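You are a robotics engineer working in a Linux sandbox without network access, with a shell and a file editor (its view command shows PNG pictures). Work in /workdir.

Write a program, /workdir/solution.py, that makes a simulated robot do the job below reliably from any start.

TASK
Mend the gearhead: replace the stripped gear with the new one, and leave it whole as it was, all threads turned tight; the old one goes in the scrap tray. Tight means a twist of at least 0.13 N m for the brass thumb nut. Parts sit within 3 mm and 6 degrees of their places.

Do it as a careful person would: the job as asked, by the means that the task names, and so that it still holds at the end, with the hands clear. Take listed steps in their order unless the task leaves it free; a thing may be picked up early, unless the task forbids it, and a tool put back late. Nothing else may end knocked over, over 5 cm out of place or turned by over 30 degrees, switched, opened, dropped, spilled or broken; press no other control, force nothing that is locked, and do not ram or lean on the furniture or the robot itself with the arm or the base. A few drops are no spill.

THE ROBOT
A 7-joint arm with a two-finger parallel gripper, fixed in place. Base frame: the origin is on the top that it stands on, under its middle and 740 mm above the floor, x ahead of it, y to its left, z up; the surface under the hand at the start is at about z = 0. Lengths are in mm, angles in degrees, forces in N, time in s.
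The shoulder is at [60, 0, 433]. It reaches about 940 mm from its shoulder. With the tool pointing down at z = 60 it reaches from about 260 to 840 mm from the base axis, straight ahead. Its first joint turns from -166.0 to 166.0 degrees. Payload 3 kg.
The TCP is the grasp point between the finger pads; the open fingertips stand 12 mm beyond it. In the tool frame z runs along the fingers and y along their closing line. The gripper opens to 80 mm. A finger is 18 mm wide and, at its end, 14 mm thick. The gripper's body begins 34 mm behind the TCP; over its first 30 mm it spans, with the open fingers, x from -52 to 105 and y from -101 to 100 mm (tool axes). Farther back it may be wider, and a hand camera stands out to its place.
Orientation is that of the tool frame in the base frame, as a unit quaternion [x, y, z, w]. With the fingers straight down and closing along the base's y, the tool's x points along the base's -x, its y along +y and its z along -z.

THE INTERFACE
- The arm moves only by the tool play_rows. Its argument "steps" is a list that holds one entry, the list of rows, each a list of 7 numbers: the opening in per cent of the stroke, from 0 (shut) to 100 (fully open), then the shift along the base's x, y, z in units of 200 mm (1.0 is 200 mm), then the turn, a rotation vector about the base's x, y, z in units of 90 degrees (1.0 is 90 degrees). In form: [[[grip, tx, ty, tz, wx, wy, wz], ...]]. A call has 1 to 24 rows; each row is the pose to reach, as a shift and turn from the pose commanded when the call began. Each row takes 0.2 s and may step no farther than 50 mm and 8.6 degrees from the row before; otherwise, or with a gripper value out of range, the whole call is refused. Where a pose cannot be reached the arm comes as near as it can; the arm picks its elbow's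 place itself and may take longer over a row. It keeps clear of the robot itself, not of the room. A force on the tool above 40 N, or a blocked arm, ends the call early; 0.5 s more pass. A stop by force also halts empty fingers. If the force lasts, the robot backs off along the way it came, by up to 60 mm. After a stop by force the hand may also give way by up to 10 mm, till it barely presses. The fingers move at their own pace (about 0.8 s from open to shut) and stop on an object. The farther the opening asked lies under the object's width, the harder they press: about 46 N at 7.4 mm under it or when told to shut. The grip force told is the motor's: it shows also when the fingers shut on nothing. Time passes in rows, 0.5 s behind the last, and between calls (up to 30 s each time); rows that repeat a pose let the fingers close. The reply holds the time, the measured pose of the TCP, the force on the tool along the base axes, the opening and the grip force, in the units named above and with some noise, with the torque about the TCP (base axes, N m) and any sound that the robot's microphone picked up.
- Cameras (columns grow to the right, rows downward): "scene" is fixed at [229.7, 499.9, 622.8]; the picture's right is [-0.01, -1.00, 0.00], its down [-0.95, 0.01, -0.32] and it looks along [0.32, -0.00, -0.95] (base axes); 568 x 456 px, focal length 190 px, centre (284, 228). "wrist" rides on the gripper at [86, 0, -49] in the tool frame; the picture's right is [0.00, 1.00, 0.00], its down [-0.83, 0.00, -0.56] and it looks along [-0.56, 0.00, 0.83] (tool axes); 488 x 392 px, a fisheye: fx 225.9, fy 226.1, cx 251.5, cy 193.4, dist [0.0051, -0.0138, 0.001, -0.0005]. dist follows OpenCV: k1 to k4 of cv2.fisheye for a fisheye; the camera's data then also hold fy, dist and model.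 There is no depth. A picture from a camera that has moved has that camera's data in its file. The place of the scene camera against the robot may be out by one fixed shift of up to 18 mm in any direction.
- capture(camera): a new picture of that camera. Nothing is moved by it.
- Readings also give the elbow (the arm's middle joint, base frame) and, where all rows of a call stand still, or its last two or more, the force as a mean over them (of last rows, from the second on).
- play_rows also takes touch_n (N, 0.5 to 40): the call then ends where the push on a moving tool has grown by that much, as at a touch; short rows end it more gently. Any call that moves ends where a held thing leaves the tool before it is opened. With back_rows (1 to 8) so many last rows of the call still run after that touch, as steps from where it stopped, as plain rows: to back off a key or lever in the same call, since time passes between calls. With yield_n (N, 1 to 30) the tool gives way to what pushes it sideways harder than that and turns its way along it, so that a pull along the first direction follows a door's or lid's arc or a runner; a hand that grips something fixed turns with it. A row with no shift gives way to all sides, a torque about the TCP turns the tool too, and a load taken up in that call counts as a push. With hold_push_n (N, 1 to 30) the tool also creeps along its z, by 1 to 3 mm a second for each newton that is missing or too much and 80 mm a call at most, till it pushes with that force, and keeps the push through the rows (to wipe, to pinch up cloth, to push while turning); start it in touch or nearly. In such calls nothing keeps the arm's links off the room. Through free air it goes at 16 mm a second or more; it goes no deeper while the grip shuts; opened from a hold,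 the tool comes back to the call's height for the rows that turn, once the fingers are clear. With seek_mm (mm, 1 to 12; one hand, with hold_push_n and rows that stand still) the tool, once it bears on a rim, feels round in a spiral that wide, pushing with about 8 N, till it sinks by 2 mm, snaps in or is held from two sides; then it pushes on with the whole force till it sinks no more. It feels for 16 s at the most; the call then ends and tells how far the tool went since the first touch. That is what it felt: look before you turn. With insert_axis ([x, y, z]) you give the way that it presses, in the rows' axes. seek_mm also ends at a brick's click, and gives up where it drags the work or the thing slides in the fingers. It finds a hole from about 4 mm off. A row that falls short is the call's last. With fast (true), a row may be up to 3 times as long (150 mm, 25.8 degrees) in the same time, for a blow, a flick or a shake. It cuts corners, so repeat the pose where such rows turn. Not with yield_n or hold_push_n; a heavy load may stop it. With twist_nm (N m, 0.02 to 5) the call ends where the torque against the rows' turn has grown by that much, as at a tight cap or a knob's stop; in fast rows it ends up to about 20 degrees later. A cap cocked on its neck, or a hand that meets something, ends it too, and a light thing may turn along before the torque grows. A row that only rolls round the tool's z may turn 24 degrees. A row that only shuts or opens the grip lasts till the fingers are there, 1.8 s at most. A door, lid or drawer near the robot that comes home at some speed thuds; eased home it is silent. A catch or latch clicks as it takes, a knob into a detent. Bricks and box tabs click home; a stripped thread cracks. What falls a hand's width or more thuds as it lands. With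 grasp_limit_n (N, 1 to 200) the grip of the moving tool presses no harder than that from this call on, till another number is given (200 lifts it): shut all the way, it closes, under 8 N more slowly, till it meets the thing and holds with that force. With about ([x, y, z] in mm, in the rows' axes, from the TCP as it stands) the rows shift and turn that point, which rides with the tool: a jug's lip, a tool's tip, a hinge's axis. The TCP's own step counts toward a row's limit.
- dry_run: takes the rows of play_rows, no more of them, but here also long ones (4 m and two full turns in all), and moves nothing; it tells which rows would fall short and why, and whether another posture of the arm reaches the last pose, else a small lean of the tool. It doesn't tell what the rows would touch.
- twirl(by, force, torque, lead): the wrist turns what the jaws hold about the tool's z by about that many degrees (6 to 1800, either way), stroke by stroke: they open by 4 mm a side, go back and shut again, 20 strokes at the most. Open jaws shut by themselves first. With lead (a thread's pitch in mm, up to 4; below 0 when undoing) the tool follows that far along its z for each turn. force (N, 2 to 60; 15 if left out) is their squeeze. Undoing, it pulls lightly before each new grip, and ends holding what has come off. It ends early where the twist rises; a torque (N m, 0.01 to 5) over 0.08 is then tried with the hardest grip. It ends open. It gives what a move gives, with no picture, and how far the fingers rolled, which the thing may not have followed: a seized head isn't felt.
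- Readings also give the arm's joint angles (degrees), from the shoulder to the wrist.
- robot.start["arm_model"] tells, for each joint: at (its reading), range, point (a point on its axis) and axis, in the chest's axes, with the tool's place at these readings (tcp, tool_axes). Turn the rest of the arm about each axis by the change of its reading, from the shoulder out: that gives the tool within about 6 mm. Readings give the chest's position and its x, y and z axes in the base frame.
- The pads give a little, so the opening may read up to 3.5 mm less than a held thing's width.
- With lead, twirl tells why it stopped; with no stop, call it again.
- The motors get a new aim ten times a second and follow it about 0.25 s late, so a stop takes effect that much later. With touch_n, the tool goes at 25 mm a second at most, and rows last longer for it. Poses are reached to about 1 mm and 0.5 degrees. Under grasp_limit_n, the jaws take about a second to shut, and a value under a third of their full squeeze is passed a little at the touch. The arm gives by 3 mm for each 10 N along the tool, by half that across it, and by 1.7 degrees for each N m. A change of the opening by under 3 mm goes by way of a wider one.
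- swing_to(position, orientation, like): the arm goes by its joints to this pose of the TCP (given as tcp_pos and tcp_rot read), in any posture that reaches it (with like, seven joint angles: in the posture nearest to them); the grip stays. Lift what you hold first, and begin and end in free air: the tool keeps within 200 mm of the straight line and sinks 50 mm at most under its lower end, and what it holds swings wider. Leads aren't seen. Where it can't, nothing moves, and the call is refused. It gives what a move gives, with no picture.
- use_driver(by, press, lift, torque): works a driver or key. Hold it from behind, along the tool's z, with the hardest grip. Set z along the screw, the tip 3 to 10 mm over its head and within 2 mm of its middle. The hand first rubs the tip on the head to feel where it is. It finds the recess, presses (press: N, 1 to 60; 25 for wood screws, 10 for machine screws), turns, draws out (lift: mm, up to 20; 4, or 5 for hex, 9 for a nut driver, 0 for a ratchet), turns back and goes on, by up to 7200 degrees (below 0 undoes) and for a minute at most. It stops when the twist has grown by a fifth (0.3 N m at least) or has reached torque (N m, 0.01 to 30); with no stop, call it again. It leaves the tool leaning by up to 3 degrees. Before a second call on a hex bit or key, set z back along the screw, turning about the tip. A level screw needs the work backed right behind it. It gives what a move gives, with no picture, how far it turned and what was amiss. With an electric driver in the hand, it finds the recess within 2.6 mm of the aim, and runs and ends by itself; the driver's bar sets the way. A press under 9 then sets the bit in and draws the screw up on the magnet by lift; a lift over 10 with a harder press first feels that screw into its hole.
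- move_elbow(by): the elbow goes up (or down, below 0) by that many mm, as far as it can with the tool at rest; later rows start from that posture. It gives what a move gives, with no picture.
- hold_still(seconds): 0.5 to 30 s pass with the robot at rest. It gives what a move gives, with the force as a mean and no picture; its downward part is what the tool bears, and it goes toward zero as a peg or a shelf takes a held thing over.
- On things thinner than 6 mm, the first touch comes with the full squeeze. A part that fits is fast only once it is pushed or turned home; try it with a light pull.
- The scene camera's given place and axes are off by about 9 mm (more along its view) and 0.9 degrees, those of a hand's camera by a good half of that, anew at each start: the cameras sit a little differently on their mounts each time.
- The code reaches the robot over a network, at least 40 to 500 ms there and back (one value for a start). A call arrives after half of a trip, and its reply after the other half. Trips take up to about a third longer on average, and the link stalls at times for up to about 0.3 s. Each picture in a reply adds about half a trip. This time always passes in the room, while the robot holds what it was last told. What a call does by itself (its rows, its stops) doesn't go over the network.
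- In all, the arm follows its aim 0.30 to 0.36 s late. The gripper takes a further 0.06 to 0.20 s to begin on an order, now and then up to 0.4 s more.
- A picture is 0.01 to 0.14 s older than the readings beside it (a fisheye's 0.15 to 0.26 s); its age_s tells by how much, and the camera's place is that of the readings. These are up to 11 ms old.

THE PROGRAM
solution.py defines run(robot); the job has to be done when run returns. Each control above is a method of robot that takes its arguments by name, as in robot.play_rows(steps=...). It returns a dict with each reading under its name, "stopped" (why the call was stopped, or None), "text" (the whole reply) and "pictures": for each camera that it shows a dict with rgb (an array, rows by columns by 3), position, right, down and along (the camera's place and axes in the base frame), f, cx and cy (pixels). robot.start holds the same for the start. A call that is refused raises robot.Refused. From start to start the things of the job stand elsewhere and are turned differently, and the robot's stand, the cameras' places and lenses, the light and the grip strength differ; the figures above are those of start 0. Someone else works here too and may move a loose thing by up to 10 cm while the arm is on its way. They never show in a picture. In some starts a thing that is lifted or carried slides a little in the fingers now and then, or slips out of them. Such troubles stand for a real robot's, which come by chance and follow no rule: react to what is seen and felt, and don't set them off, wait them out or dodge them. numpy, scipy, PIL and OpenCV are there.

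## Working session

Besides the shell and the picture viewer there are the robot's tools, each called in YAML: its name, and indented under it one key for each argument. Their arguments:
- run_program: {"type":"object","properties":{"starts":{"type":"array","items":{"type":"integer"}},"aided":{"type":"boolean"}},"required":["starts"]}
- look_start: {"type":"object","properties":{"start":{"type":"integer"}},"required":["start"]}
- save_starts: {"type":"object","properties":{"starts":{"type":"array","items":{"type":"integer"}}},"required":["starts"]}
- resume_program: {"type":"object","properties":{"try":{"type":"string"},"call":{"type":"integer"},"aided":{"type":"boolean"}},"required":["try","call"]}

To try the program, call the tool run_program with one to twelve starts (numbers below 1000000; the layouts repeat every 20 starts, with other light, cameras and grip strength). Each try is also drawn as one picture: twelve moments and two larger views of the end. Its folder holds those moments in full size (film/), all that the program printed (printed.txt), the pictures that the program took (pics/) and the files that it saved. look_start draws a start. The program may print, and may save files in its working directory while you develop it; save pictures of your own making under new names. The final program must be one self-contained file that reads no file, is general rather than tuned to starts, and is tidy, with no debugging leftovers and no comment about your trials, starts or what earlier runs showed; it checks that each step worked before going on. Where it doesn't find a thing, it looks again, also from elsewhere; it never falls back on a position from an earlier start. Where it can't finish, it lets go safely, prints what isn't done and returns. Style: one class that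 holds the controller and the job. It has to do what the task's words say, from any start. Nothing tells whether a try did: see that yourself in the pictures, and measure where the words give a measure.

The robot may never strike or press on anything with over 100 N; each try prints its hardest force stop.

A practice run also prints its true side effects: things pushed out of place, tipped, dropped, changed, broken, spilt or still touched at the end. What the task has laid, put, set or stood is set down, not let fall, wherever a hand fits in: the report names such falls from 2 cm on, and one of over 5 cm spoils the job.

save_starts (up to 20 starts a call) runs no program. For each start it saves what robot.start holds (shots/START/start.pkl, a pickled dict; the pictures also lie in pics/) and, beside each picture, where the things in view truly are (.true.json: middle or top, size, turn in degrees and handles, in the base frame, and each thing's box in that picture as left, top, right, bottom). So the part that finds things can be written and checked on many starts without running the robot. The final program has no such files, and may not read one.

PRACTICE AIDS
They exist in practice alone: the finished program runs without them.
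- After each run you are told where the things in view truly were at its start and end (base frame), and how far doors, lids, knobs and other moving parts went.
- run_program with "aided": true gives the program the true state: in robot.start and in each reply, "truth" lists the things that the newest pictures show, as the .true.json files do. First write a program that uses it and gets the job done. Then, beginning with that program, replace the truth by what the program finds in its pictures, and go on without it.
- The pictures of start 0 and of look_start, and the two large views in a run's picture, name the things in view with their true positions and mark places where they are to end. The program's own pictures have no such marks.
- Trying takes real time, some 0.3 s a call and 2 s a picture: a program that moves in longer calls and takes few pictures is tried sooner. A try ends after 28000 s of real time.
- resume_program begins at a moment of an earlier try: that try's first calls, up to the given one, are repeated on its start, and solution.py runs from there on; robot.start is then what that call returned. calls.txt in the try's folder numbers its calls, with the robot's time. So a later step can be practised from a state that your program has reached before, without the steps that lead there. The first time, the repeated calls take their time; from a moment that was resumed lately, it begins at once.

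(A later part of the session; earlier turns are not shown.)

```bash
cd /workdir && sed -n 1,380p src/p4_job.py
```

```text
# ---------------------------------------------------------------- the controller and the job

class Mender:
    """Moves the arm, keeps track of the things and does the job. A step that fails raises RuntimeError."""

    def __init__(self, robot):
        self.robot = robot
        self.read(robot.start)
        self.opening = self.width
        self.arm, self.chest = robot.start["arm_model"], robot.start["chest position"]
        self.shoulder = np.add(self.chest, self.arm["point"][1])
        self.troubles = (RuntimeError, ValueError, IndexError, cv2.error, robot.Refused)
        self.mount, self.tint = np.zeros(6), None
        self.first_pictures = list(robot.start["pictures"].values())
        self.head, self.fixed, self.table, self.clutter, self.taken = None, list(ARM_BASE), None, [], []
        self.things = [dict(thing, pose=None, sure=False)
                       for thing in (COVER, TRAY, LEAFLET, OLD_GEAR, NEW_GEAR, *NUTS)]
        self.cover, self.tray, self.leaflet, self.old_gear, self.new_gear, *self.nuts = self.things
        self.held = self.hold = self.hold_seen = self.least_width = None
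        self.chosen, self.failed, self.slips = None, [], 0

    # ------------------------------------------------------------ moving

    def read(self, reply):
        self.tool = frame(reply["tcp_pos"], Rotation.from_quat(reply["tcp_rot"]).as_rotvec(degrees=True))
        self.width, self.joints = reply["width"], reply["joint angles"]
        self.force = np.array(reply.get("mean force", reply["ft_force"]))
        self.twist = reply["torque"][2]

    def rows(self, start, poses, openings):
        return [[float(np.clip(opening / 0.8, 0, 100)), *((pose[:3, 3] - start[:3, 3]) / 200).tolist(),
                 *(turn_of(pose @ inv(start)) / 90).tolist()] for pose, opening in zip(poses, openings)]

    def call(self, rows, **options):
        """Plays one call's rows. Gives the reason if it was stopped."""
        reply = self.robot.play_rows(steps=[rows], **options)
        self.read(reply)
        if self.held and self.width < self.least_width:
            part, self.held, self.chosen = self.held, None, None
            self.slips += 1
            over_gearhead = norm(below(self.tool) - below(self.head)) < 170
            part["pose"] = raised(self.home(part), part["mouth"]) if over_gearhead else level(*below(self.tool))
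            raise RuntimeError(f"the {part['name']} has left the fingers")
        return reply["stopped"]

    def play(self, poses, **options):
        """Takes the tool through these poses. Gives the reason if it was stopped."""
        start = self.tool
        while poses:
            count = 1
            while count < min(len(poses), 24) and norm(turn_of(poses[count] @ inv(start))) < 170:
                count += 1
            batch, poses = poses[:count], poses[count:]
            stopped = self.call(self.rows(start, batch, [self.opening] * count), **options)
            if stopped:
                return stopped
            start = batch[-1]
            astray = norm(self.tool[:3, 3] - start[:3, 3]) > 15 or norm(turn_of(self.tool @ inv(start))) > 8
            if astray and "hold_push_n" not in options:
                raise RuntimeError("the arm fell short of a pose")
        return None

    def move(self, goal, step=45.0):
        """A straight move through free air."""
        if stopped := self.play(steps_between(self.tool, goal, step) + [goal]):
            raise RuntimeError(stopped)

    def settle(self, goal, within=1.0):
        """Takes out what is left between the tool's measured pose and a goal close by."""
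        if norm(self.tool[:3, 3] - goal[:3, 3]) > within or norm(turn_of(goal @ inv(self.tool))) > within:
            self.move(goal)

    def come_down(self, goal):
        """Reaches a pose from above in stages; each corrects the last while the joints' play stays on one side."""
        for height in (14, 6, 0):
            if self.tool[2, 3] > goal[2, 3] + height + 3 or not height:
                self.move(raised(goal, height), 20)

    def creep(self, goal, touch, step=4.0):
        """A slow straight move that ends at a touch. Tells whether it did."""
        return bool(self.play(steps_between(self.tool, goal, step), touch_n=touch))

    def set_fingers(self, opening, **options):
        self.opening = opening
        self.call(self.rows(self.tool, [self.tool] * 3, [opening] * 3), **options)

    def wrist_of(self, tool):
        """About where the wrist's middle is, seen from the shoulder."""
        along = tool[:3, 2]
        behind = tool[:3, 3] - WRIST_BACK * along - self.shoulder
        forearm = np.r_[behind[:2] / norm(behind[:2]), -0.6]
        outward = forearm - (forearm @ along) * along
        return behind - WRIST_OFFSET * outward / norm(outward)

    def roll_of(self, tool):
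        """About what the last joint reads with the tool at this pose."""
        return wrap(heading(self.wrist_of(tool)) + 180 - yaw_and_lean(tool)[0] + 45) - 45

    def at_roll(self, position, roll):
        return pointing_down(position, heading(position - self.shoulder) + 180 - roll)

    def obstacles(self, but=None):
        return self.fixed + [solid for thing in self.things if thing["pose"] is not None and thing is not but
                             and thing is not self.held for solid in placed(thing["pose"], thing["solids"])]

    def hand_points(self, opening=None):
        """Points on the hand's body, its fingers and what they hold, in the tool's frame."""
        held = apply(self.hold, self.held["points"]) if self.held else NONE
        return np.vstack([HAND_BODY, finger_points(opening or max(self.opening, self.width)), held])

    def room(self, tool, obstacles, opening=None):
        """The clearance of the wrist, the hand and what it holds with the tool at this pose.

        The table's height is known best, so the clearance above it counts fivefold.
        """
        wrist = self.shoulder + self.wrist_of(tool)
        housing = wrist + np.outer(WRIST_SPAN, np.cross(tool[:3, 3] - wrist, tool[:3, 2]) / WRIST_OFFSET)
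        points = apply(tool, self.hand_points(opening))
        return min(clearance(points, obstacles), clearance(housing, obstacles) - WRIST_RADIUS,
                   5 * (points[:len(HAND_BODY), 2].min() - 2))

    def can_reach(self, tool, spare=25):
        """Whether the arm's length and the ranges of its last joints allow a pose, with some roll to spare."""
        wrist = self.wrist_of(tool)
        span, out = norm(wrist), norm(wrist[:2])
        if not WRIST_REACH[0] < span < WRIST_REACH[1]:
            return False
        sag = np.degrees(np.arccos((span ** 2 + FOREARM ** 2 - UPPER_ARM ** 2) / (2 * span * FOREARM)))
        bend = heading((out, wrist[2])) - sag + heading((tool[:2, 2] @ wrist[:2] / out, -tool[2, 2]))
        return bend > WRIST_BEND and WRIST_ROLL[0] + spare < self.roll_of(tool) < WRIST_ROLL[1] - spare

    def within_reach(self, pose):
        """The pose, shifted toward or away from the arm's base as far as the arm's reach calls for."""
        wrist = self.wrist_of(pose)
        low, high = np.sqrt((np.add(WRIST_REACH, (25, -12)) ** 2 - wrist[2] ** 2).clip(min=190 ** 2))
        out = norm(wrist[:2])
        return shifted(pose, np.r_[wrist[:2] / out * (np.clip(out, low, high) - out), 0])

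    def climb_from(self, pose, height):
        """The poses from this one up to a height."""
        rise = height - pose[2, 3]
        return [pose] + [self.within_reach(each) for each in steps_between(pose, raised(pose, rise), 30) if rise > 0]

    def route(self, goal, height):
        """Up to a height, round the arm's base, and down to the goal: the poses of these three legs."""
        def polar(pose):
            offset, (yaw, swing) = pose[:3, 3] - self.shoulder, yaw_and_lean(pose)
            return np.r_[heading(offset), norm(offset[:2]), pose[2, 3], yaw, swing]

        up, down = self.climb_from(self.tool, height), self.climb_from(goal, height)[::-1]
        first, change = polar(up[-1]), polar(down[0]) - polar(up[-1])
        turn = change[0] + self.roll_of(up[-1]) - self.roll_of(down[0])
        change[3] = turn + wrap(change[3] - turn)
        length = norm([np.radians(change[0]) * (first[1] + max(change[1], 0)), *change[1:3]])
        count = int(max(length / 42, (abs(change[3]) + norm(change[4:])) / 7.9)) + 1
        across = []
        for share in np.arange(1, count) / count:
            azimuth, radius, z, yaw, *swing = first + share * change
            position = np.r_[self.shoulder[:2] + radius * level(yaw=azimuth)[:2, 0], z]
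            across.append(self.within_reach(frame(position, swing) @ pointing_down((0, 0, 0), yaw)))
        return up, [up[-1], *across, down[0]], down

    def follow(self, way):
        """Goes along a way through free air, more gently with a part in the hand."""
        step = 31 if self.held else 45
        poses = [pose for start, end in zip(way, way[1:]) for pose in steps_between(start, end, step)]
        if stopped := self.play(poses + way[-1:] * 2):
            raise RuntimeError(stopped)

    def way_to(self, goal, target=None):
        """The lowest route that keeps clear of all things but the target."""
        obstacles, others = self.obstacles(), self.obstacles(but=target)
        here, there = self.room(self.tool, obstacles), self.room(goal, others)
        short = norm((goal - self.tool)[:3, 3]) < 100
        for height in (0, 90, 150, 200, 240, 280, 330, 380):
            up, across, down = self.route(goal, height)
            margin = np.clip(min(here, there) - 1, 6, 20) if short and not height else 20
            if height > SAFE_Z:
                margin = min(self.room(up[-1], obstacles) - 2, self.room(down[0], obstacles) - 2, margin)
            closely = [pose for start, end in zip(across, across[1:]) for pose in steps_between(start, end, 15)]
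            if (all(self.room(pose, obstacles) > margin for pose in closely)
                    and all(self.room(pose, obstacles) > min(here, 8) - 3 for pose in up)
                    and all(self.room(pose, others) > np.clip(there, 3, 8) - 3 for pose in down)):
                return up + across[1:], down[1:]
        raise RuntimeError("there is no clear way for the hand")

    def travel(self, goal, opening=None, target=None):
        self.untwist()
        if abs(self.joints[2]) > 2.5 * TWISTED or abs(self.joints[4]) > 85:
            self.straighten()
        self.opening = self.opening if opening is None else opening
        over, down = self.way_to(goal, target)
        if len(down) > 2 and len(over) > 3:
            self.follow(over)
            self.untwist()
            over = [self.tool]
        self.follow(over + down)

    def tool_at(self, joints):
        """Where the arm's model has the tool at these readings of the joints."""
        pose = frame(self.chest)
        for reading, at, point, axis in zip(joints, self.arm["at"], self.arm["point"], self.arm["axis"]):
            pose = pose @ frame(point, np.multiply(axis, reading - at)) @ frame(np.negative(point))
        return pose @ frame(self.arm["tcp"], turn_of(np.transpose(self.arm["tool_axes"])))

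    def swing(self, goal, like):
        """Goes to a pose by the joints, in the posture nearest to the given one. Tells whether it could."""
        try:
            self.read(self.robot.swing_to(position=goal[:3, 3].tolist(), like=list(like),
                                          orientation=Rotation.from_matrix(goal[:3, :3]).as_quat().tolist()))
        except self.robot.Refused:
            LOG("swing refused", self.joints)
            return False
        return True

    def straighten(self):
        """Swings a flipped wrist or a badly twisted upper arm back into the usual posture, high above the table."""
        obstacles, azimuth = self.obstacles(), heading(self.tool[:3, 3] - self.shoulder)
        roll, ways = np.clip(self.roll_of(self.tool), -150, 60), []
        for aside, upper_arm, elbow in lattice((0, -25, 25), (0, -15, -30), (120, 135)).tolist():
            arm = [azimuth + aside, upper_arm, 0, elbow]
            postures = [self.joints, arm + self.joints[4:], arm + [0, 180 - upper_arm - elbow, roll]]
            rooms = [self.room(self.tool_at(joints), obstacles)
                     for start, end in zip(postures, postures[1:]) for joints in np.linspace(start, end, 12)[1:]]
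            ways.append((min(*rooms, 60), postures[1:]))
        room, postures = ranked(ways)[0]
        LOG("straighten", self.joints, room, postures)
        for like in postures if room > 10 else ():
            self.swing(self.tool_at(like), like)

    def untwist(self):
        """The upper arm twists as the hand moves about; this turns it back in steps, with the tool in its place."""
        def misfit(others):
            error = back @ self.tool_at(np.insert(others, 2, twist))
            return np.r_[error[:3, 3], 5 * turn_of(error)]

        goal = self.tool
        for _ in range(6):
            if abs(self.joints[2]) < TWISTED:
                return
            back, twist = inv(self.tool_at(self.joints)), self.joints[2] - np.sign(self.joints[2]) * TWISTED
            solution = least_squares(misfit, np.delete(self.joints, 2))
            like = np.insert(solution.x, 2, twist)
            sway = norm((back @ self.tool_at((like + self.joints) / 2))[:3, 3])
            before = self.joints[2]
            if solution.cost > 1 or sway + 5 > self.room(self.tool, self.obstacles()):
                LOG("untwist skipped", self.joints[2], solution.cost, sway)
                return
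            if not self.swing(goal, like) or abs(self.joints[2] - before) < 2:
                return

    def best_pose(self, poses, costs, but=None, openings=None, least=12.0):
        """Of the poses that the hand can take and come down to, the cheapest.

        Tight ones cost more, and so do those that may touch clutter or are like one at which a step has failed.
        """
        obstacles, best, best_cost = self.obstacles(but), None, np.inf
        for index in np.argsort(costs):
            pose, cost, opening = poses[index], costs[index], np.broadcast_to(openings, len(poses))[index]
            if cost >= best_cost:
                break
            if not self.can_reach(pose, 0):
                continue
            room = self.room(pose, obstacles, opening)
            cost += 400 * (not self.can_reach(pose))
            cost += 60 * max(2 - clearance(apply(pose, self.hand_points(opening)), self.clutter), 0)
            cost += 150 * sum(norm((pose - other)[:3, 3]) < 25 and norm(turn_of(pose @ inv(other))) < 25
                              for other in self.failed)
            if room > least and cost + 6 * max(30 - room, 0) < best_cost:
                way_out = self.climb_from(pose @ level(z=-HOVER), SAFE_Z)
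                room = min([room] + [self.room(each, obstacles, opening) for each in way_out])
                cost += 6 * max(30 - room, 0)
                if room > least and cost < best_cost:
                    best, best_cost = pose, cost
        self.chosen = best
        return best

    def effort(self, pose):
        """The cost of a pose for the arm: a long roll, or the last joint or the elbow near the end of its range."""
        roll = self.roll_of(pose)
        return (abs(roll - self.roll_of(self.tool)) / 4 + max(abs(roll + 45) - 110, 0)
                + 5 * max(WRIST_REACH[0] + 30 - norm(self.wrist_of(pose)), 0))

    # ------------------------------------------------------------ seeing

    def look(self, around=None):
        picture = self.robot.capture(camera="wrist")["pictures"]["wrist"]
        around = below(self.tool) if around is None else around * (1, 1, 0)
        view = make_view(picture, self.mount, self.tint, around, 250)
        view.update(fingers=placed(self.tool, finger_solids(self.width)), blockers=self.blockers())
        return view

    def blockers(self):
        """The large things that may hide others."""
        solids = [PLINTH]
        if self.head is not None:
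            top = box(-68, 68, -38, 38, 90, 139) if self.in_place(self.cover) else drum(7, 90, SHAFT_TOP_Z, SHAFT_X)
            solids += placed(self.head, [box(-76, 76, -46, 46, 60, GEAR_SEAT_Z), top])
        if self.leaflet["pose"] is not None:
            solids += placed(self.leaflet["pose"], [self.leaflet["solids"][0] - (0, 0, 0, 5)])
        return solids

    def look_at(self, point, height, others=()):
        """A picture of a point from some way above it, and not from where the other views were taken."""
        poses, costs, blockers = [], [], self.blockers()
        out = (point - self.shoulder)[:2]
        off_the_base = level(*point, heading(out)) @ lean(np.clip((370 - norm(out)) / 5, 0, 30))
        for yaw in range(0, 360, 20):
            for ahead in (-55, -10, 35, 90):
                for extra in (0, 50, 110, 180):
                    pose = off_the_base @ pointing_down((0, 0, height + extra), yaw) @ level(x=ahead)
                    eye = apply(pose, CAMERA_AT)
                    if all(norm(eye - view["given"][:3, 3]) > 70 for view in others):
                        poses.append(pose)
                        costs.append(self.effort(pose) + extra / 2 + abs(ahead - (20 if others else -55)) / 4
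                                     + 500 * hidden(point + ring(22, 12, 8), eye, blockers).mean())
        pose = self.best_pose(poses, costs, least=20)
        if pose is None:
            return None
        self.travel(pose)
        return self.look(point)

    def find_gearhead(self):
        def guesses(views, centre, reach):
            found = [match for view in views for match in
                     search([view], CLOSED_GEARHEAD["marks"], centre, reach, 4, range(0, 360, 8), 3)]
            return [pose for score, pose in ranked(found)
                    if score > 0.2 and 300 < norm((pose[:3, 3] - self.shoulder)[:2]) < 700][:2]

        def leads():
            views, self.first_pictures = [make_view(picture, np.zeros(6)) for picture in self.first_pictures], []
            yield from guesses(views, self.shoulder * (1, 1, 0), 700)
            for azimuth in sorted(range(-100, 101, 40), key=lambda each: abs(each - heading(self.tool[:3, 3]))):
                position = np.r_[self.shoulder[:2] + 430 * level(yaw=azimuth)[:2, 0], 400]
                self.travel(self.at_roll(position, 0))
                yield from guesses([self.look()], below(self.tool), 400)

        if not any(self.survey(guess) for guess in leads()):
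            raise RuntimeError("the gearhead is not to be seen")

    def survey(self, guess):
        """Looks at the gearhead from all round: that gives its pose, the camera's mount and what stands about."""
        def view_from(roll, ahead, aside, z):
            self.travel(self.at_roll(np.r_[guess[:2, 3], z], roll) @ level(ahead, aside))
            views.append(self.look(below(guess)))

        views, self.tint, self.mount[:] = [], None, 0
        view_from(50, 30, 0, SAFE_Z)
        score, guess = search(views, CLOSED_GEARHEAD["marks"], below(guess), 120, 3, range(0, 360, 5))[0]
        if score < 0.25:
            return False
        self.tint = views[0]["tint"]
        view_from(-55, 30, 70, SAFE_Z)
        view_from(-160, 30, -70, SAFE_Z)
        share, pose = self.calibrate(views, guess)
        LOG("calibrate", share, self.mount)
        if share < 0.7:
            return False
        self.head, self.cover["pose"] = raised(pose, -RIM_Z), pose
        self.fixed = ARM_BASE + placed(self.head, STAND + [GANTRY])
        self.find_leaflet(views)
        for roll, aside in ((-160, 40), (-55, -40), (50, 0)):
            view_from(roll, 0, aside, 230)
        self.cover["pose"] = fit(views, self.cover, pose, (0, 1, 5), (5, 3, 2, 2), calibrate=True)[1]
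        self.head = raised(self.cover["pose"], -RIM_Z)
        self.find_leaflet(views)
        for part in (self.old_gear, *self.nuts):
            part["pose"] = self.home(part)
        for part in (self.cover, *self.nuts):
            part["sure"] = True
        for thing, yaws in ((self.tray, range(0, 180, 6)), (self.new_gear, [0])):
            score, pose = search(views, thing["marks"], below(self.head), 520, 4, yaws)[0]
            thing["pose"] = pose if score > 0.4 else None
        self.map_table(views)
        return True

    def map_table(self, views):
        """Notes the bare places of the table with the room round each, and a low box for each stray thing on it."""
```

```bash
cd /workdir && sed -n 380,730p src/p4_job.py
```

```text
        """Notes the bare places of the table with the room round each, and a low box for each stray thing on it."""
        grid = grid_round(below(self.head), 450, 3)
        bare, shown = layer(views, "bare", grid)
        room = 3 * cv2.distanceTransform(np.pad(bare > 0.45, 1).astype(np.uint8), cv2.DIST_L2, 5)[1:-1:5, 1:-1:5]
        self.table = grid[::5, ::5][room > 10], room[room > 10]
        stray = (shown > 0) & (np.maximum(bare, layer(views, "bare", grid + (0, 0, CLUTTER_Z))[0]) < 0.4)
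        for solid in self.obstacles():
            stray &= ((grid + (0, 0, 11)) @ solid[:, :3].T + solid[:, 3]).max(axis=-1) > 8
        for outline in cv2.findContours(stray.astype(np.uint8), cv2.RETR_EXTERNAL, cv2.CHAIN_APPROX_NONE)[0]:
            middle, sides, yaw = cv2.minAreaRect(grid[outline[:, 0, 1], outline[:, 0, 0], :2].astype(np.float32))
            x, y = np.divide(sides, 2) - 1
            if 10 < min(x, y) and max(x, y) < 52:
                self.clutter += placed(level(*middle, 0, yaw), [box(-x, x, -y, y, -50, CLUTTER_Z)])

    def calibrate(self, views, guess):
        """Fits the cover's pose and the camera's mount together. Gives the share of edges that fit, and the pose."""
        marks = CLOSED_GEARHEAD["marks"]
        guess = search(views, marks, below(guess), 30, 3, range(0, 360, 3))[0][1]
        yaws = heading(guess[:, 0]) + np.arange(-6, 7, 2)
        rough = [raised(search([view], marks, below(guess), 24, 2, yaws)[0][1], RIM_Z) for view in views]
        fine = [fit([view], self.cover, pose, (0, 1, 2, 5), (6, 4, 2))[1] for view, pose in zip(views, rough)]
        results = []
        for seen_at, reaches in ((fine, (3, 4, 3, 2)), (rough, (6, 5, 3, 2)), (None, (8, 5, 3, 2))):
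            self.mount[:] = 0
            share, pose = fit(views, self.cover, raised(guess, RIM_Z), (0, 1, 5), reaches, True, seen_at)
            results.append((share, pose, self.mount.copy()))
        share, pose, self.mount[:] = ranked(results)[0]
        return share, pose

    def find_leaflet(self, views):
        """The leaflet is the one tall thing near the gearhead."""
        def block_views():
            for view in views:
                view["blockers"] = self.blockers()

        self.leaflet["pose"] = None
        block_views()
        score, pose = search(views, self.leaflet["marks"], below(self.head), 450, 7, range(0, 360, 4))[0]
        if score > 0.15:
            self.leaflet["pose"] = fit(views, self.leaflet, pose, (0, 1, 5), (6, 4, 2))[1]
        block_views()

    def home(self, part):
        return self.head @ part["home"]

    def on_gearhead(self, part):
        return part["pose"] is not None and part is not self.held and part["pose"][2, 3] > 75

    def in_place(self, part):
        """Whether a part is on its pin or stud, or the cover on the case."""
        if not self.on_gearhead(part):
            return False
        off = inv(self.home(part)) @ part["pose"]
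        return norm(off[:2, 3]) < 4 and off[2, 3] < (15 if "drums" in part else 1) and tilt_of(off) < 12

    def seated(self, part):
        return self.in_place(part) and part["pose"][2, 3] < part["home"][2, 3] + 0.5

    def floor_at(self, point):
        """The height of what a small part would lie on at this place, but for the gearhead."""
        floors = ((self.tray["pose"], (72, 62), TRAY_FLOOR), (self.head, (101, 61), 10.0),
                  (None if self.on_gearhead(self.cover) else self.cover["pose"], (70, 40), 35.0))
        return max([z for pose, half, z in floors
                    if pose is not None and (np.abs(apply(inv(pose), point)[:2]) < half).all()], default=0.0)

    def matches(self, view, thing, centre, reach, most):
        """Where a thing shows on the table or on the gearhead, but for the places of things of its hue."""
        yaws = [0] if "drums" in thing else range(0, 360, 6)
        step = min(thing["size"], 30) / 9
        found = search([view], thing["marks"], centre * (1, 1, 0), reach, max(step, reach / 160), yaws, most + 3)
        found = [match for match in found if norm(self.table[0] - below(match[1]), axis=1).min() < thing["size"] + 70]
        if self.leaflet["pose"] is not None:
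            leaflet = placed(self.leaflet["pose"], self.leaflet["solids"])
            found = [match for match in found if clearance(raised(match[1], 15)[:3, 3], leaflet) > 4 * step]
        for z in thing["floors"][1:] if norm(centre * (1, 1, 0) - below(self.head)) < reach + 60 else ():
            above = search([view], thing["marks"], below(self.head) + (0, 0, z), 80, step, yaws, 4)
            found += [match for match in above if (np.abs((inv(self.head) @ match[1])[:2, 3]) < (78, 48)).all()]
        if thing.get("hue") == "brass":
            others = [part["pose"] for part in (self.old_gear, *self.nuts) if part is not thing]
            others += [self.cover["pose"] @ COVER["handle"], self.head @ level(MOTOR_X, 0, GEAR_SEAT_Z)]
            found = [match for match in found if all(norm((match[1] - other)[:3, 3]) > 16 for other in others)]
        return [pose for score, pose in ranked(found)[:most] if score > 0.3]

    def leads_to(self, thing):
        """Places where a loose thing may be: where it was last, then wherever it shows from farther away."""
        centre, views, leads = below(self.head), [], []
        if thing["pose"] is not None:
            centre = below(thing["pose"])
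            yield thing["pose"][:3, 3] if self.on_gearhead(thing) else centre
        for point in (centre, centre, below(self.head), *apply(self.head, ring(230, 0, 6))):
            if view := self.look_at(point, SAFE_Z, views[-2:]):
                views.append(view)
                for pose in self.matches(view, thing, point, 400, 3):
                    if sum(norm(pose[:3, 3] - lead) < 40 for lead in leads) < 2:
                        leads.append(pose[:3, 3])
                        yield leads[-1]

    def locate(self, thing):
        """Finds a part and measures its pose from two sides, unless that is known already."""
        if thing["sure"]:
            return
        results = []
        for point in self.leads_to(thing):
            first = self.look_at(point, thing["size"] + 100)
            guesses = self.matches(first, thing, point, 130, 2) if first else []
            if first and norm(point - self.home(thing)[:3, 3]) < 15:
                guesses.insert(0, self.home(thing))
            for guess in guesses:
                if second := self.look_at(guess[:3, 3], thing["size"] + 75, [first]):
                    results.append(self.measure([first, second], thing, guess))
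                    LOG("locate", thing["name"], results[-1][0], results[-1][1][:3, 3], tilt_of(results[-1][1]))
                    at_home = norm((results[-1][1] - self.home(thing))[:3, 3]) < 3
                    if results[-1][0] > (0.72 if thing is self.cover else 0.38 if at_home else 0.5):
                        thing.update(pose=results[-1][1], sure=True)
                        return
        if not results or ranked(results)[0][0] < (0.65 if thing is self.cover else 0.45):
            raise RuntimeError(f"the {thing['name']} is not to be seen")
        thing.update(pose=ranked(results)[0][1], sure=True)

    def measure(self, views, part, guess):
        """Gives how well a part near this pose fits two views, and its pose; just its seat's if it is seated."""
        home, high = self.home(part), guess[2, 3] > 75
        if part is self.cover:
            starts = [guess, home] if high else [guess]
            score, pose = ranked(fit(views, part, start, range(6), (8, 5, 3, 2)) for start in starts)[0]
            if score < 0.75:
                score, pose = ranked([(score, pose), fit_askew(views, part, guess)])[0]
            if high and abs(pose[2, 3] - RIM_Z) < 2 and tilt_of(pose) < 2.2:
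                return fit(views, part, level(*pose[:2, 3], RIM_Z, heading(pose[:, 0])), (0, 1, 5), (3, 2, 2))
            return score, pose
        score, pose = measure_resting(views, part, guess[:3, 3], guess[2, 3] if high else self.floor_at(guess[:3, 3]))
        results = [(score - 0.09 * (high and part["size"] > 20), pose)]
        if norm((guess - home)[:3, 3]) < 20:
            score, pose = ranked(track(views, part, raised(home, up), (0, 1, 2)) for up in (0, 8))[0]
            LOG("  at home", score, (inv(home) @ pose)[:3, 3])
            if pose[2, 3] < home[2, 3] + 3:
                pose = track(views, part, raised(pose, (home - pose)[2, 3]))[1]
            results.append((score + 0.04, pose))
        if ranked(results)[0][0] < 0.7:
            score, pose = measure_leaning(views, part, middle_of(part, ranked(results)[0][1]))
            results.append((score - 0.05, pose))
        LOG("  results", [(round(float(a), 2), round(tilt_of(b))) for a, b in results])
        score, pose = ranked(results)[0]
        if part is self.old_gear and tilt_of(pose) > 90:
            return score, upside_down(part, pose)
        return score, right_way_round(views, part, pose) if part is self.new_gear else pose

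    def sighting(self, part, view):
        """Checks that a part is still where it was measured, and corrects its place."""
        if "drums" in part:
            score, pose = track([view], part, part["pose"])
        else:
            score, pose = fit([view], part, part["pose"], (0, 1, 5), (3, 2, 2))
        LOG("sighting", part["name"], score, pose[:3, 3], pose[:3, 3] - part["pose"][:3, 3])
        if score < (0.22 if "drums" in part else 0.35) or norm((pose - part["pose"])[:3, 3]) > 5:
            raise RuntimeError(f"the {part['name']} is not where it was")
        part["pose"] = pose

    def free_spots(self, part):
        """Places on bare table with room for a part and the hand, the handiest first."""
        spots, room = self.table
        others = [(below(thing["pose"]), thing["size"]) for thing in self.things
                  if thing["pose"] is not None and thing is not part and "size" in thing]
        if part is not self.cover and self.on_gearhead(self.cover):
            others += [(spot, self.cover["size"] + 25) for spot in self.free_spots(self.cover)[:1]]
        for centre, size in others + self.taken:
            room = np.minimum(room, norm(spots - centre, axis=1) - size)
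        out = norm((spots - self.shoulder)[:, :2], axis=1)
        away = np.mean([norm(spots - below(pose), axis=1) for pose in (self.head, part["pose"])], axis=0)
        cost = away + 4 * (410 - out).clip(min=0) + 3 * (out - 620).clip(min=0)
        cost += 8 * (0.7 * part["size"] + 52 - room).clip(min=0)
        if self.leaflet["pose"] is not None:
            cost += 2 * (apply(inv(self.leaflet["pose"]), spots)[:, 1] + 300).clip(min=0)
        order = np.argsort(cost)
        return spots[order][room[order] > part["size"] + 5]

    # ------------------------------------------------------------ taking and putting

    def grip(self, part, grasp, width, give=PAD_GIVE):
        """Comes up to a part along the fingers, looks once more, and closes on it."""
        self.travel(grasp @ level(z=-HOVER), width + 14, part)
        before = part["pose"]
        if part is self.cover or not self.in_place(part):
            self.sighting(part, self.look())
        grasp = part["pose"] @ inv(before) @ grasp
        self.settle(grasp @ level(z=-HOVER))
        self.close_in(grasp, part)
        self.take(part, width, give)

    def close_in(self, grasp, part):
        if self.creep(grasp @ level(z=-6), 8) or self.creep(grasp, 8):
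            raise RuntimeError(f"the fingers met something on their way to the {part['name']}")
        self.settle(grasp)

    def take(self, part, width, give=PAD_GIVE):
        """Shuts the fingers on a part; they may end so much under the width that it should have."""
        part["sure"] = False
        self.set_fingers(0, grasp_limit_n=part["squeeze"])
        if not width - give < self.width < width + 3:
            self.set_fingers(width + 14)
            raise RuntimeError(f"the fingers did not close on the {part['name']}")
        self.held, self.least_width, self.hold = part, width - give - 1.5, inv(self.tool) @ part["pose"]
        self.hold[1, 3] -= apply(self.hold, part.get("middle", part["handle"][:3, 3]))[1]
        self.hold_seen = self.hold_in_picture(self.look())

    def hold_in_picture(self, view):
        """The held part's pose in the tool's frame, as it looks in this view."""
        part, pose = self.held, self.tool @ self.hold
        if "drums" not in part:
            return inv(self.tool) @ fit([view], part, pose, range(6), (8, 5, 3, 2, 2))[1]

        def moved(values):
            return frame((values[0], 0, values[1]), (0, values[2], 0)) @ self.hold

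        def merit(values):
            return likeness(patches, part, self.tool @ moved(values)) - 0.004 * values[0] ** 2 - 1e-4 * values[2] ** 2

        patches = [patch(view, part, middle_of(part, pose), 10)]
        return moved(ranked(climb(merit, start, (1, 1, 3), 3) for start in ((0, 0, 0), (0, 5, 0)))[0][1])

    def check_hold(self):
        """Looks whether the held part has slid in the fingers. The cover's new pose shows well enough to go by."""
        seen = self.hold_in_picture(self.look())
        slide = seen @ inv(self.hold_seen)
        LOG("slide", self.held["name"], slide[:3, 3], turn_of(slide))
        if self.held is self.cover:
            self.hold = seen
        elif abs(slide[0, 3]) > 3.5 or slide[2, 3] > 6 or norm(turn_of(slide)) > 13:
            self.hold = raised(self.hold, max(slide[2, 3], 0))
            raise RuntimeError(f"the {self.held['name']} has slid in the fingers")

    def let_go(self):
        """Opens the fingers and draws them back."""
        part, self.held = self.held, None
        part["pose"] = self.tool @ self.hold
        self.set_fingers(self.width + 14)
        self.move(self.tool @ level(z=-HOVER), 20)

    def pick_up(self, part):
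        """Takes a part along its axis from wherever it is. A round one is first stood up in the open if need be."""
        for _ in range(7):
            self.locate(part)
            if self.in_place(part) and part["name"] == "thumb nut":
                return self.unscrew(part)
            grasp = self.grasp_along_axis(part)
            if grasp is not None:
                self.grip(part, grasp, part["width"])
                return self.lift(part["mouth"] + 8, 45 if part["pose"][2, 3] > 75 else 0)
            self.stand_up(part)
        raise RuntimeError(f"the {part['name']} would not stand up")

    def lift(self, gently, farther):
        if self.creep(raised(self.tool, gently), 15, 5):
            raise RuntimeError(f"the {self.held['name']} sticks")
        if farther:
            self.move(raised(self.tool, farther), 20)

    def grasp_along_axis(self, part):
        handle = part["pose"] @ part["handle"]
        if part is self.cover:
            grasps = [handle @ level(yaw=yaw) @ DOWN for yaw in range(0, 360, 15)]
            on_case = [self.home(part) @ inv(part["pose"]) @ grasp for grasp in grasps]
            costs = [abs(self.roll_of(grasp) + 45) + 15 * abs(yaw % 180 - 90) + 500 * (not self.can_reach(grasp))
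                     for grasp, yaw in zip(on_case, range(0, 360, 15))]
            return self.best_pose(grasps, costs, part, part["width"] + 14, 1)
        if self.in_place(part):
            return pointing_down(handle[:3, 3], heading(self.head[:, 0]))
        if tilt_of(handle) > (45 if self.on_gearhead(part) else 15):
            return None
        grasps = [handle @ level(yaw=yaw) @ DOWN for yaw in range(0, 360, 10)]
        return self.best_pose(grasps, [self.effort(grasp) for grasp in grasps], part, part["width"] + 14, 2)

    def holds_of(self, part):
        """Holds across a round part's drums or by its ends: (the point between the fingers, the width, the yaw)."""
        pose, first, widest, last = part["pose"], part["drums"][0], part["drums"][1], part["drums"][-1]
        tilt, azimuth = tilt_of(pose), heading(pose[:, 2])
        across = azimuth + np.array([0, 180]) if 15 < tilt < 165 else range(0, 360, 10)
        holds = [(np.mean(ends), 2 * radius, across) for radius, *ends in {widest, last if tilt < 90 else first}]
        if abs(tilt - 90) < 15:
            holds.append((last[2] / 2, last[2], azimuth + np.array([90, 270])))
            holds += [(z, 2 * widest[0], across) for z in widest[1:]]
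        return [(apply(pose, (0, 0, z)), width, yaw) for z, width, yaws in holds for yaw in yaws]

    def loose_holds_of(self, part):
        """Holds from all sides, in which the part turns to suit the fingers as they close."""
        for yaw in range(0, 360, 10):
            points = apply(level(yaw=-yaw) @ part["pose"], part["points"])
            yield apply(level(yaw=yaw), (points.min(axis=0) + points.max(axis=0)) / 2), np.ptp(points[:, 1]), yaw

    def leaning_grasps(self, part, holds):
        """The deepest grasp for each hold and each lean of the hand: (the tool's pose, the width)."""
        floor = box(-2000, 2000, -2000, 2000, -9, apply(part["pose"], part["points"])[:, 2].min() + 2)
        solids = [floor] + placed(part["pose"], part["solids"])
        for point, width, yaw in holds:
            fingers = finger_points(width + 4)
            for leaning in LEANS:
                for back in (2, 4, 6, 8, 10, 11.5):
                    grasp = pointing_down(point, yaw) @ lean(leaning) @ level(z=-back)
                    if clearance(apply(grasp, fingers), solids) > 0.5:
                        yield grasp, width
                        break

    def best_leaning_grasp(self, part, holds):
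        """The grasp that lets a round part be set down most nearly upright: (pose, width, the lean to do so)."""
        def outcome(grasp):
            hold = inv(grasp) @ part["pose"]
            off = np.abs(np.degrees(np.arccos((uprights @ hold[:3, 2]).clip(-1, 1))) - rests)
            spare = (HAND_BODY @ uprights.T).min(axis=0) - (apply(hold, part["points"]) @ uprights.T).min(axis=0)
            costs = 4 * np.where((off < TIPPING) & (spare > 6.3), rests + off, 300).min(axis=0) + 0.3 * np.abs(LEANS)
            eye = apply(grasp @ level(z=-HOVER), CAMERA_AT)
            unseen = hidden(apply(part["pose"], part["points"]), eye, self.clutter)
            return costs.min() + 5 * abs(middle_of(part, hold)[0]) + 400 * unseen.mean(), LEANS[costs.argmin()]

        uprights, rests = np.array([(DOWN @ lean(leaning))[2, :3] for leaning in LEANS]), np.c_[list(part["rests"])]
        choices = list(self.leaning_grasps(part, holds))
        costs = [outcome(grasp)[0] + 0.3 * tilt_of(grasp @ DOWN) + self.effort(grasp) + 20 * (width < 19)
                 for grasp, width in choices]
        best = self.best_pose([grasp for grasp, _ in choices], costs, part, [width + 14 for _, width in choices], 2)
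        return next(((grasp, width, outcome(grasp)[1]) for grasp, width in choices if grasp is best), None)

    def stand_up(self, part):
        """Takes a round part with the hand leaning, and sets it down in the open, more upright if the hold allows."""
        firm = "drums" in part and self.best_leaning_grasp(part, self.holds_of(part))
        choice = firm or "drums" in part and self.best_leaning_grasp(part, self.loose_holds_of(part))
        if not choice:
            raise RuntimeError(f"the {part['name']} lies where the hand cannot take it")
        grasp, width, leaning = choice
        LOG("stand_up" if firm else "fetch", yaw_and_lean(grasp), width, leaning, self.room(grasp, self.obstacles(part), width + 14))
        self.grip(part, grasp, width, PAD_GIVE if firm else width - 15)
        if self.creep(raised(self.tool, 6) @ level(z=-HOVER), 15, 5):
            raise RuntimeError(f"the {part['name']} sticks")
        self.park(leaning if firm else np.degrees(np.arcsin(grasp[2, 0])))

    def poses_over(self, spot, floor, leaning=0.0):
        """Tool poses, one for each of many yaws, at which the held part rests on a floor at this spot."""
        poses = []
        for yaw in range(0, 360, 15):
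            tool = pointing_down((0, 0, 0), yaw) @ lean(leaning)
            points = apply(tool @ self.hold, self.held["points"])
            poses.append(shifted(tool, np.r_[spot[:2] - points[:, :2].mean(axis=0), floor - points[:, 2].min()]))
        return poses

    def handy(self, pose):
        """Whether the held part, set down at this pose, either stands or can be turned further upright."""
        place, azimuth = pose[:3, 3] * (1, 1, 0) + (0, 0, 16), heading(pose[:, 2])
        grasps = pointing_down(place, azimuth) @ lean(LEANS[0]), pointing_down(place, azimuth + 180) @ lean(LEANS[-1])
        return tilt_of(pose) < TIPPING or any(
            self.can_reach(grasp) and self.room(grasp, self.obstacles(), 60) > 20 for grasp in grasps)

    def park(self, leaning=0.0):
        """Sets the held part down on a free spot of the table."""
```

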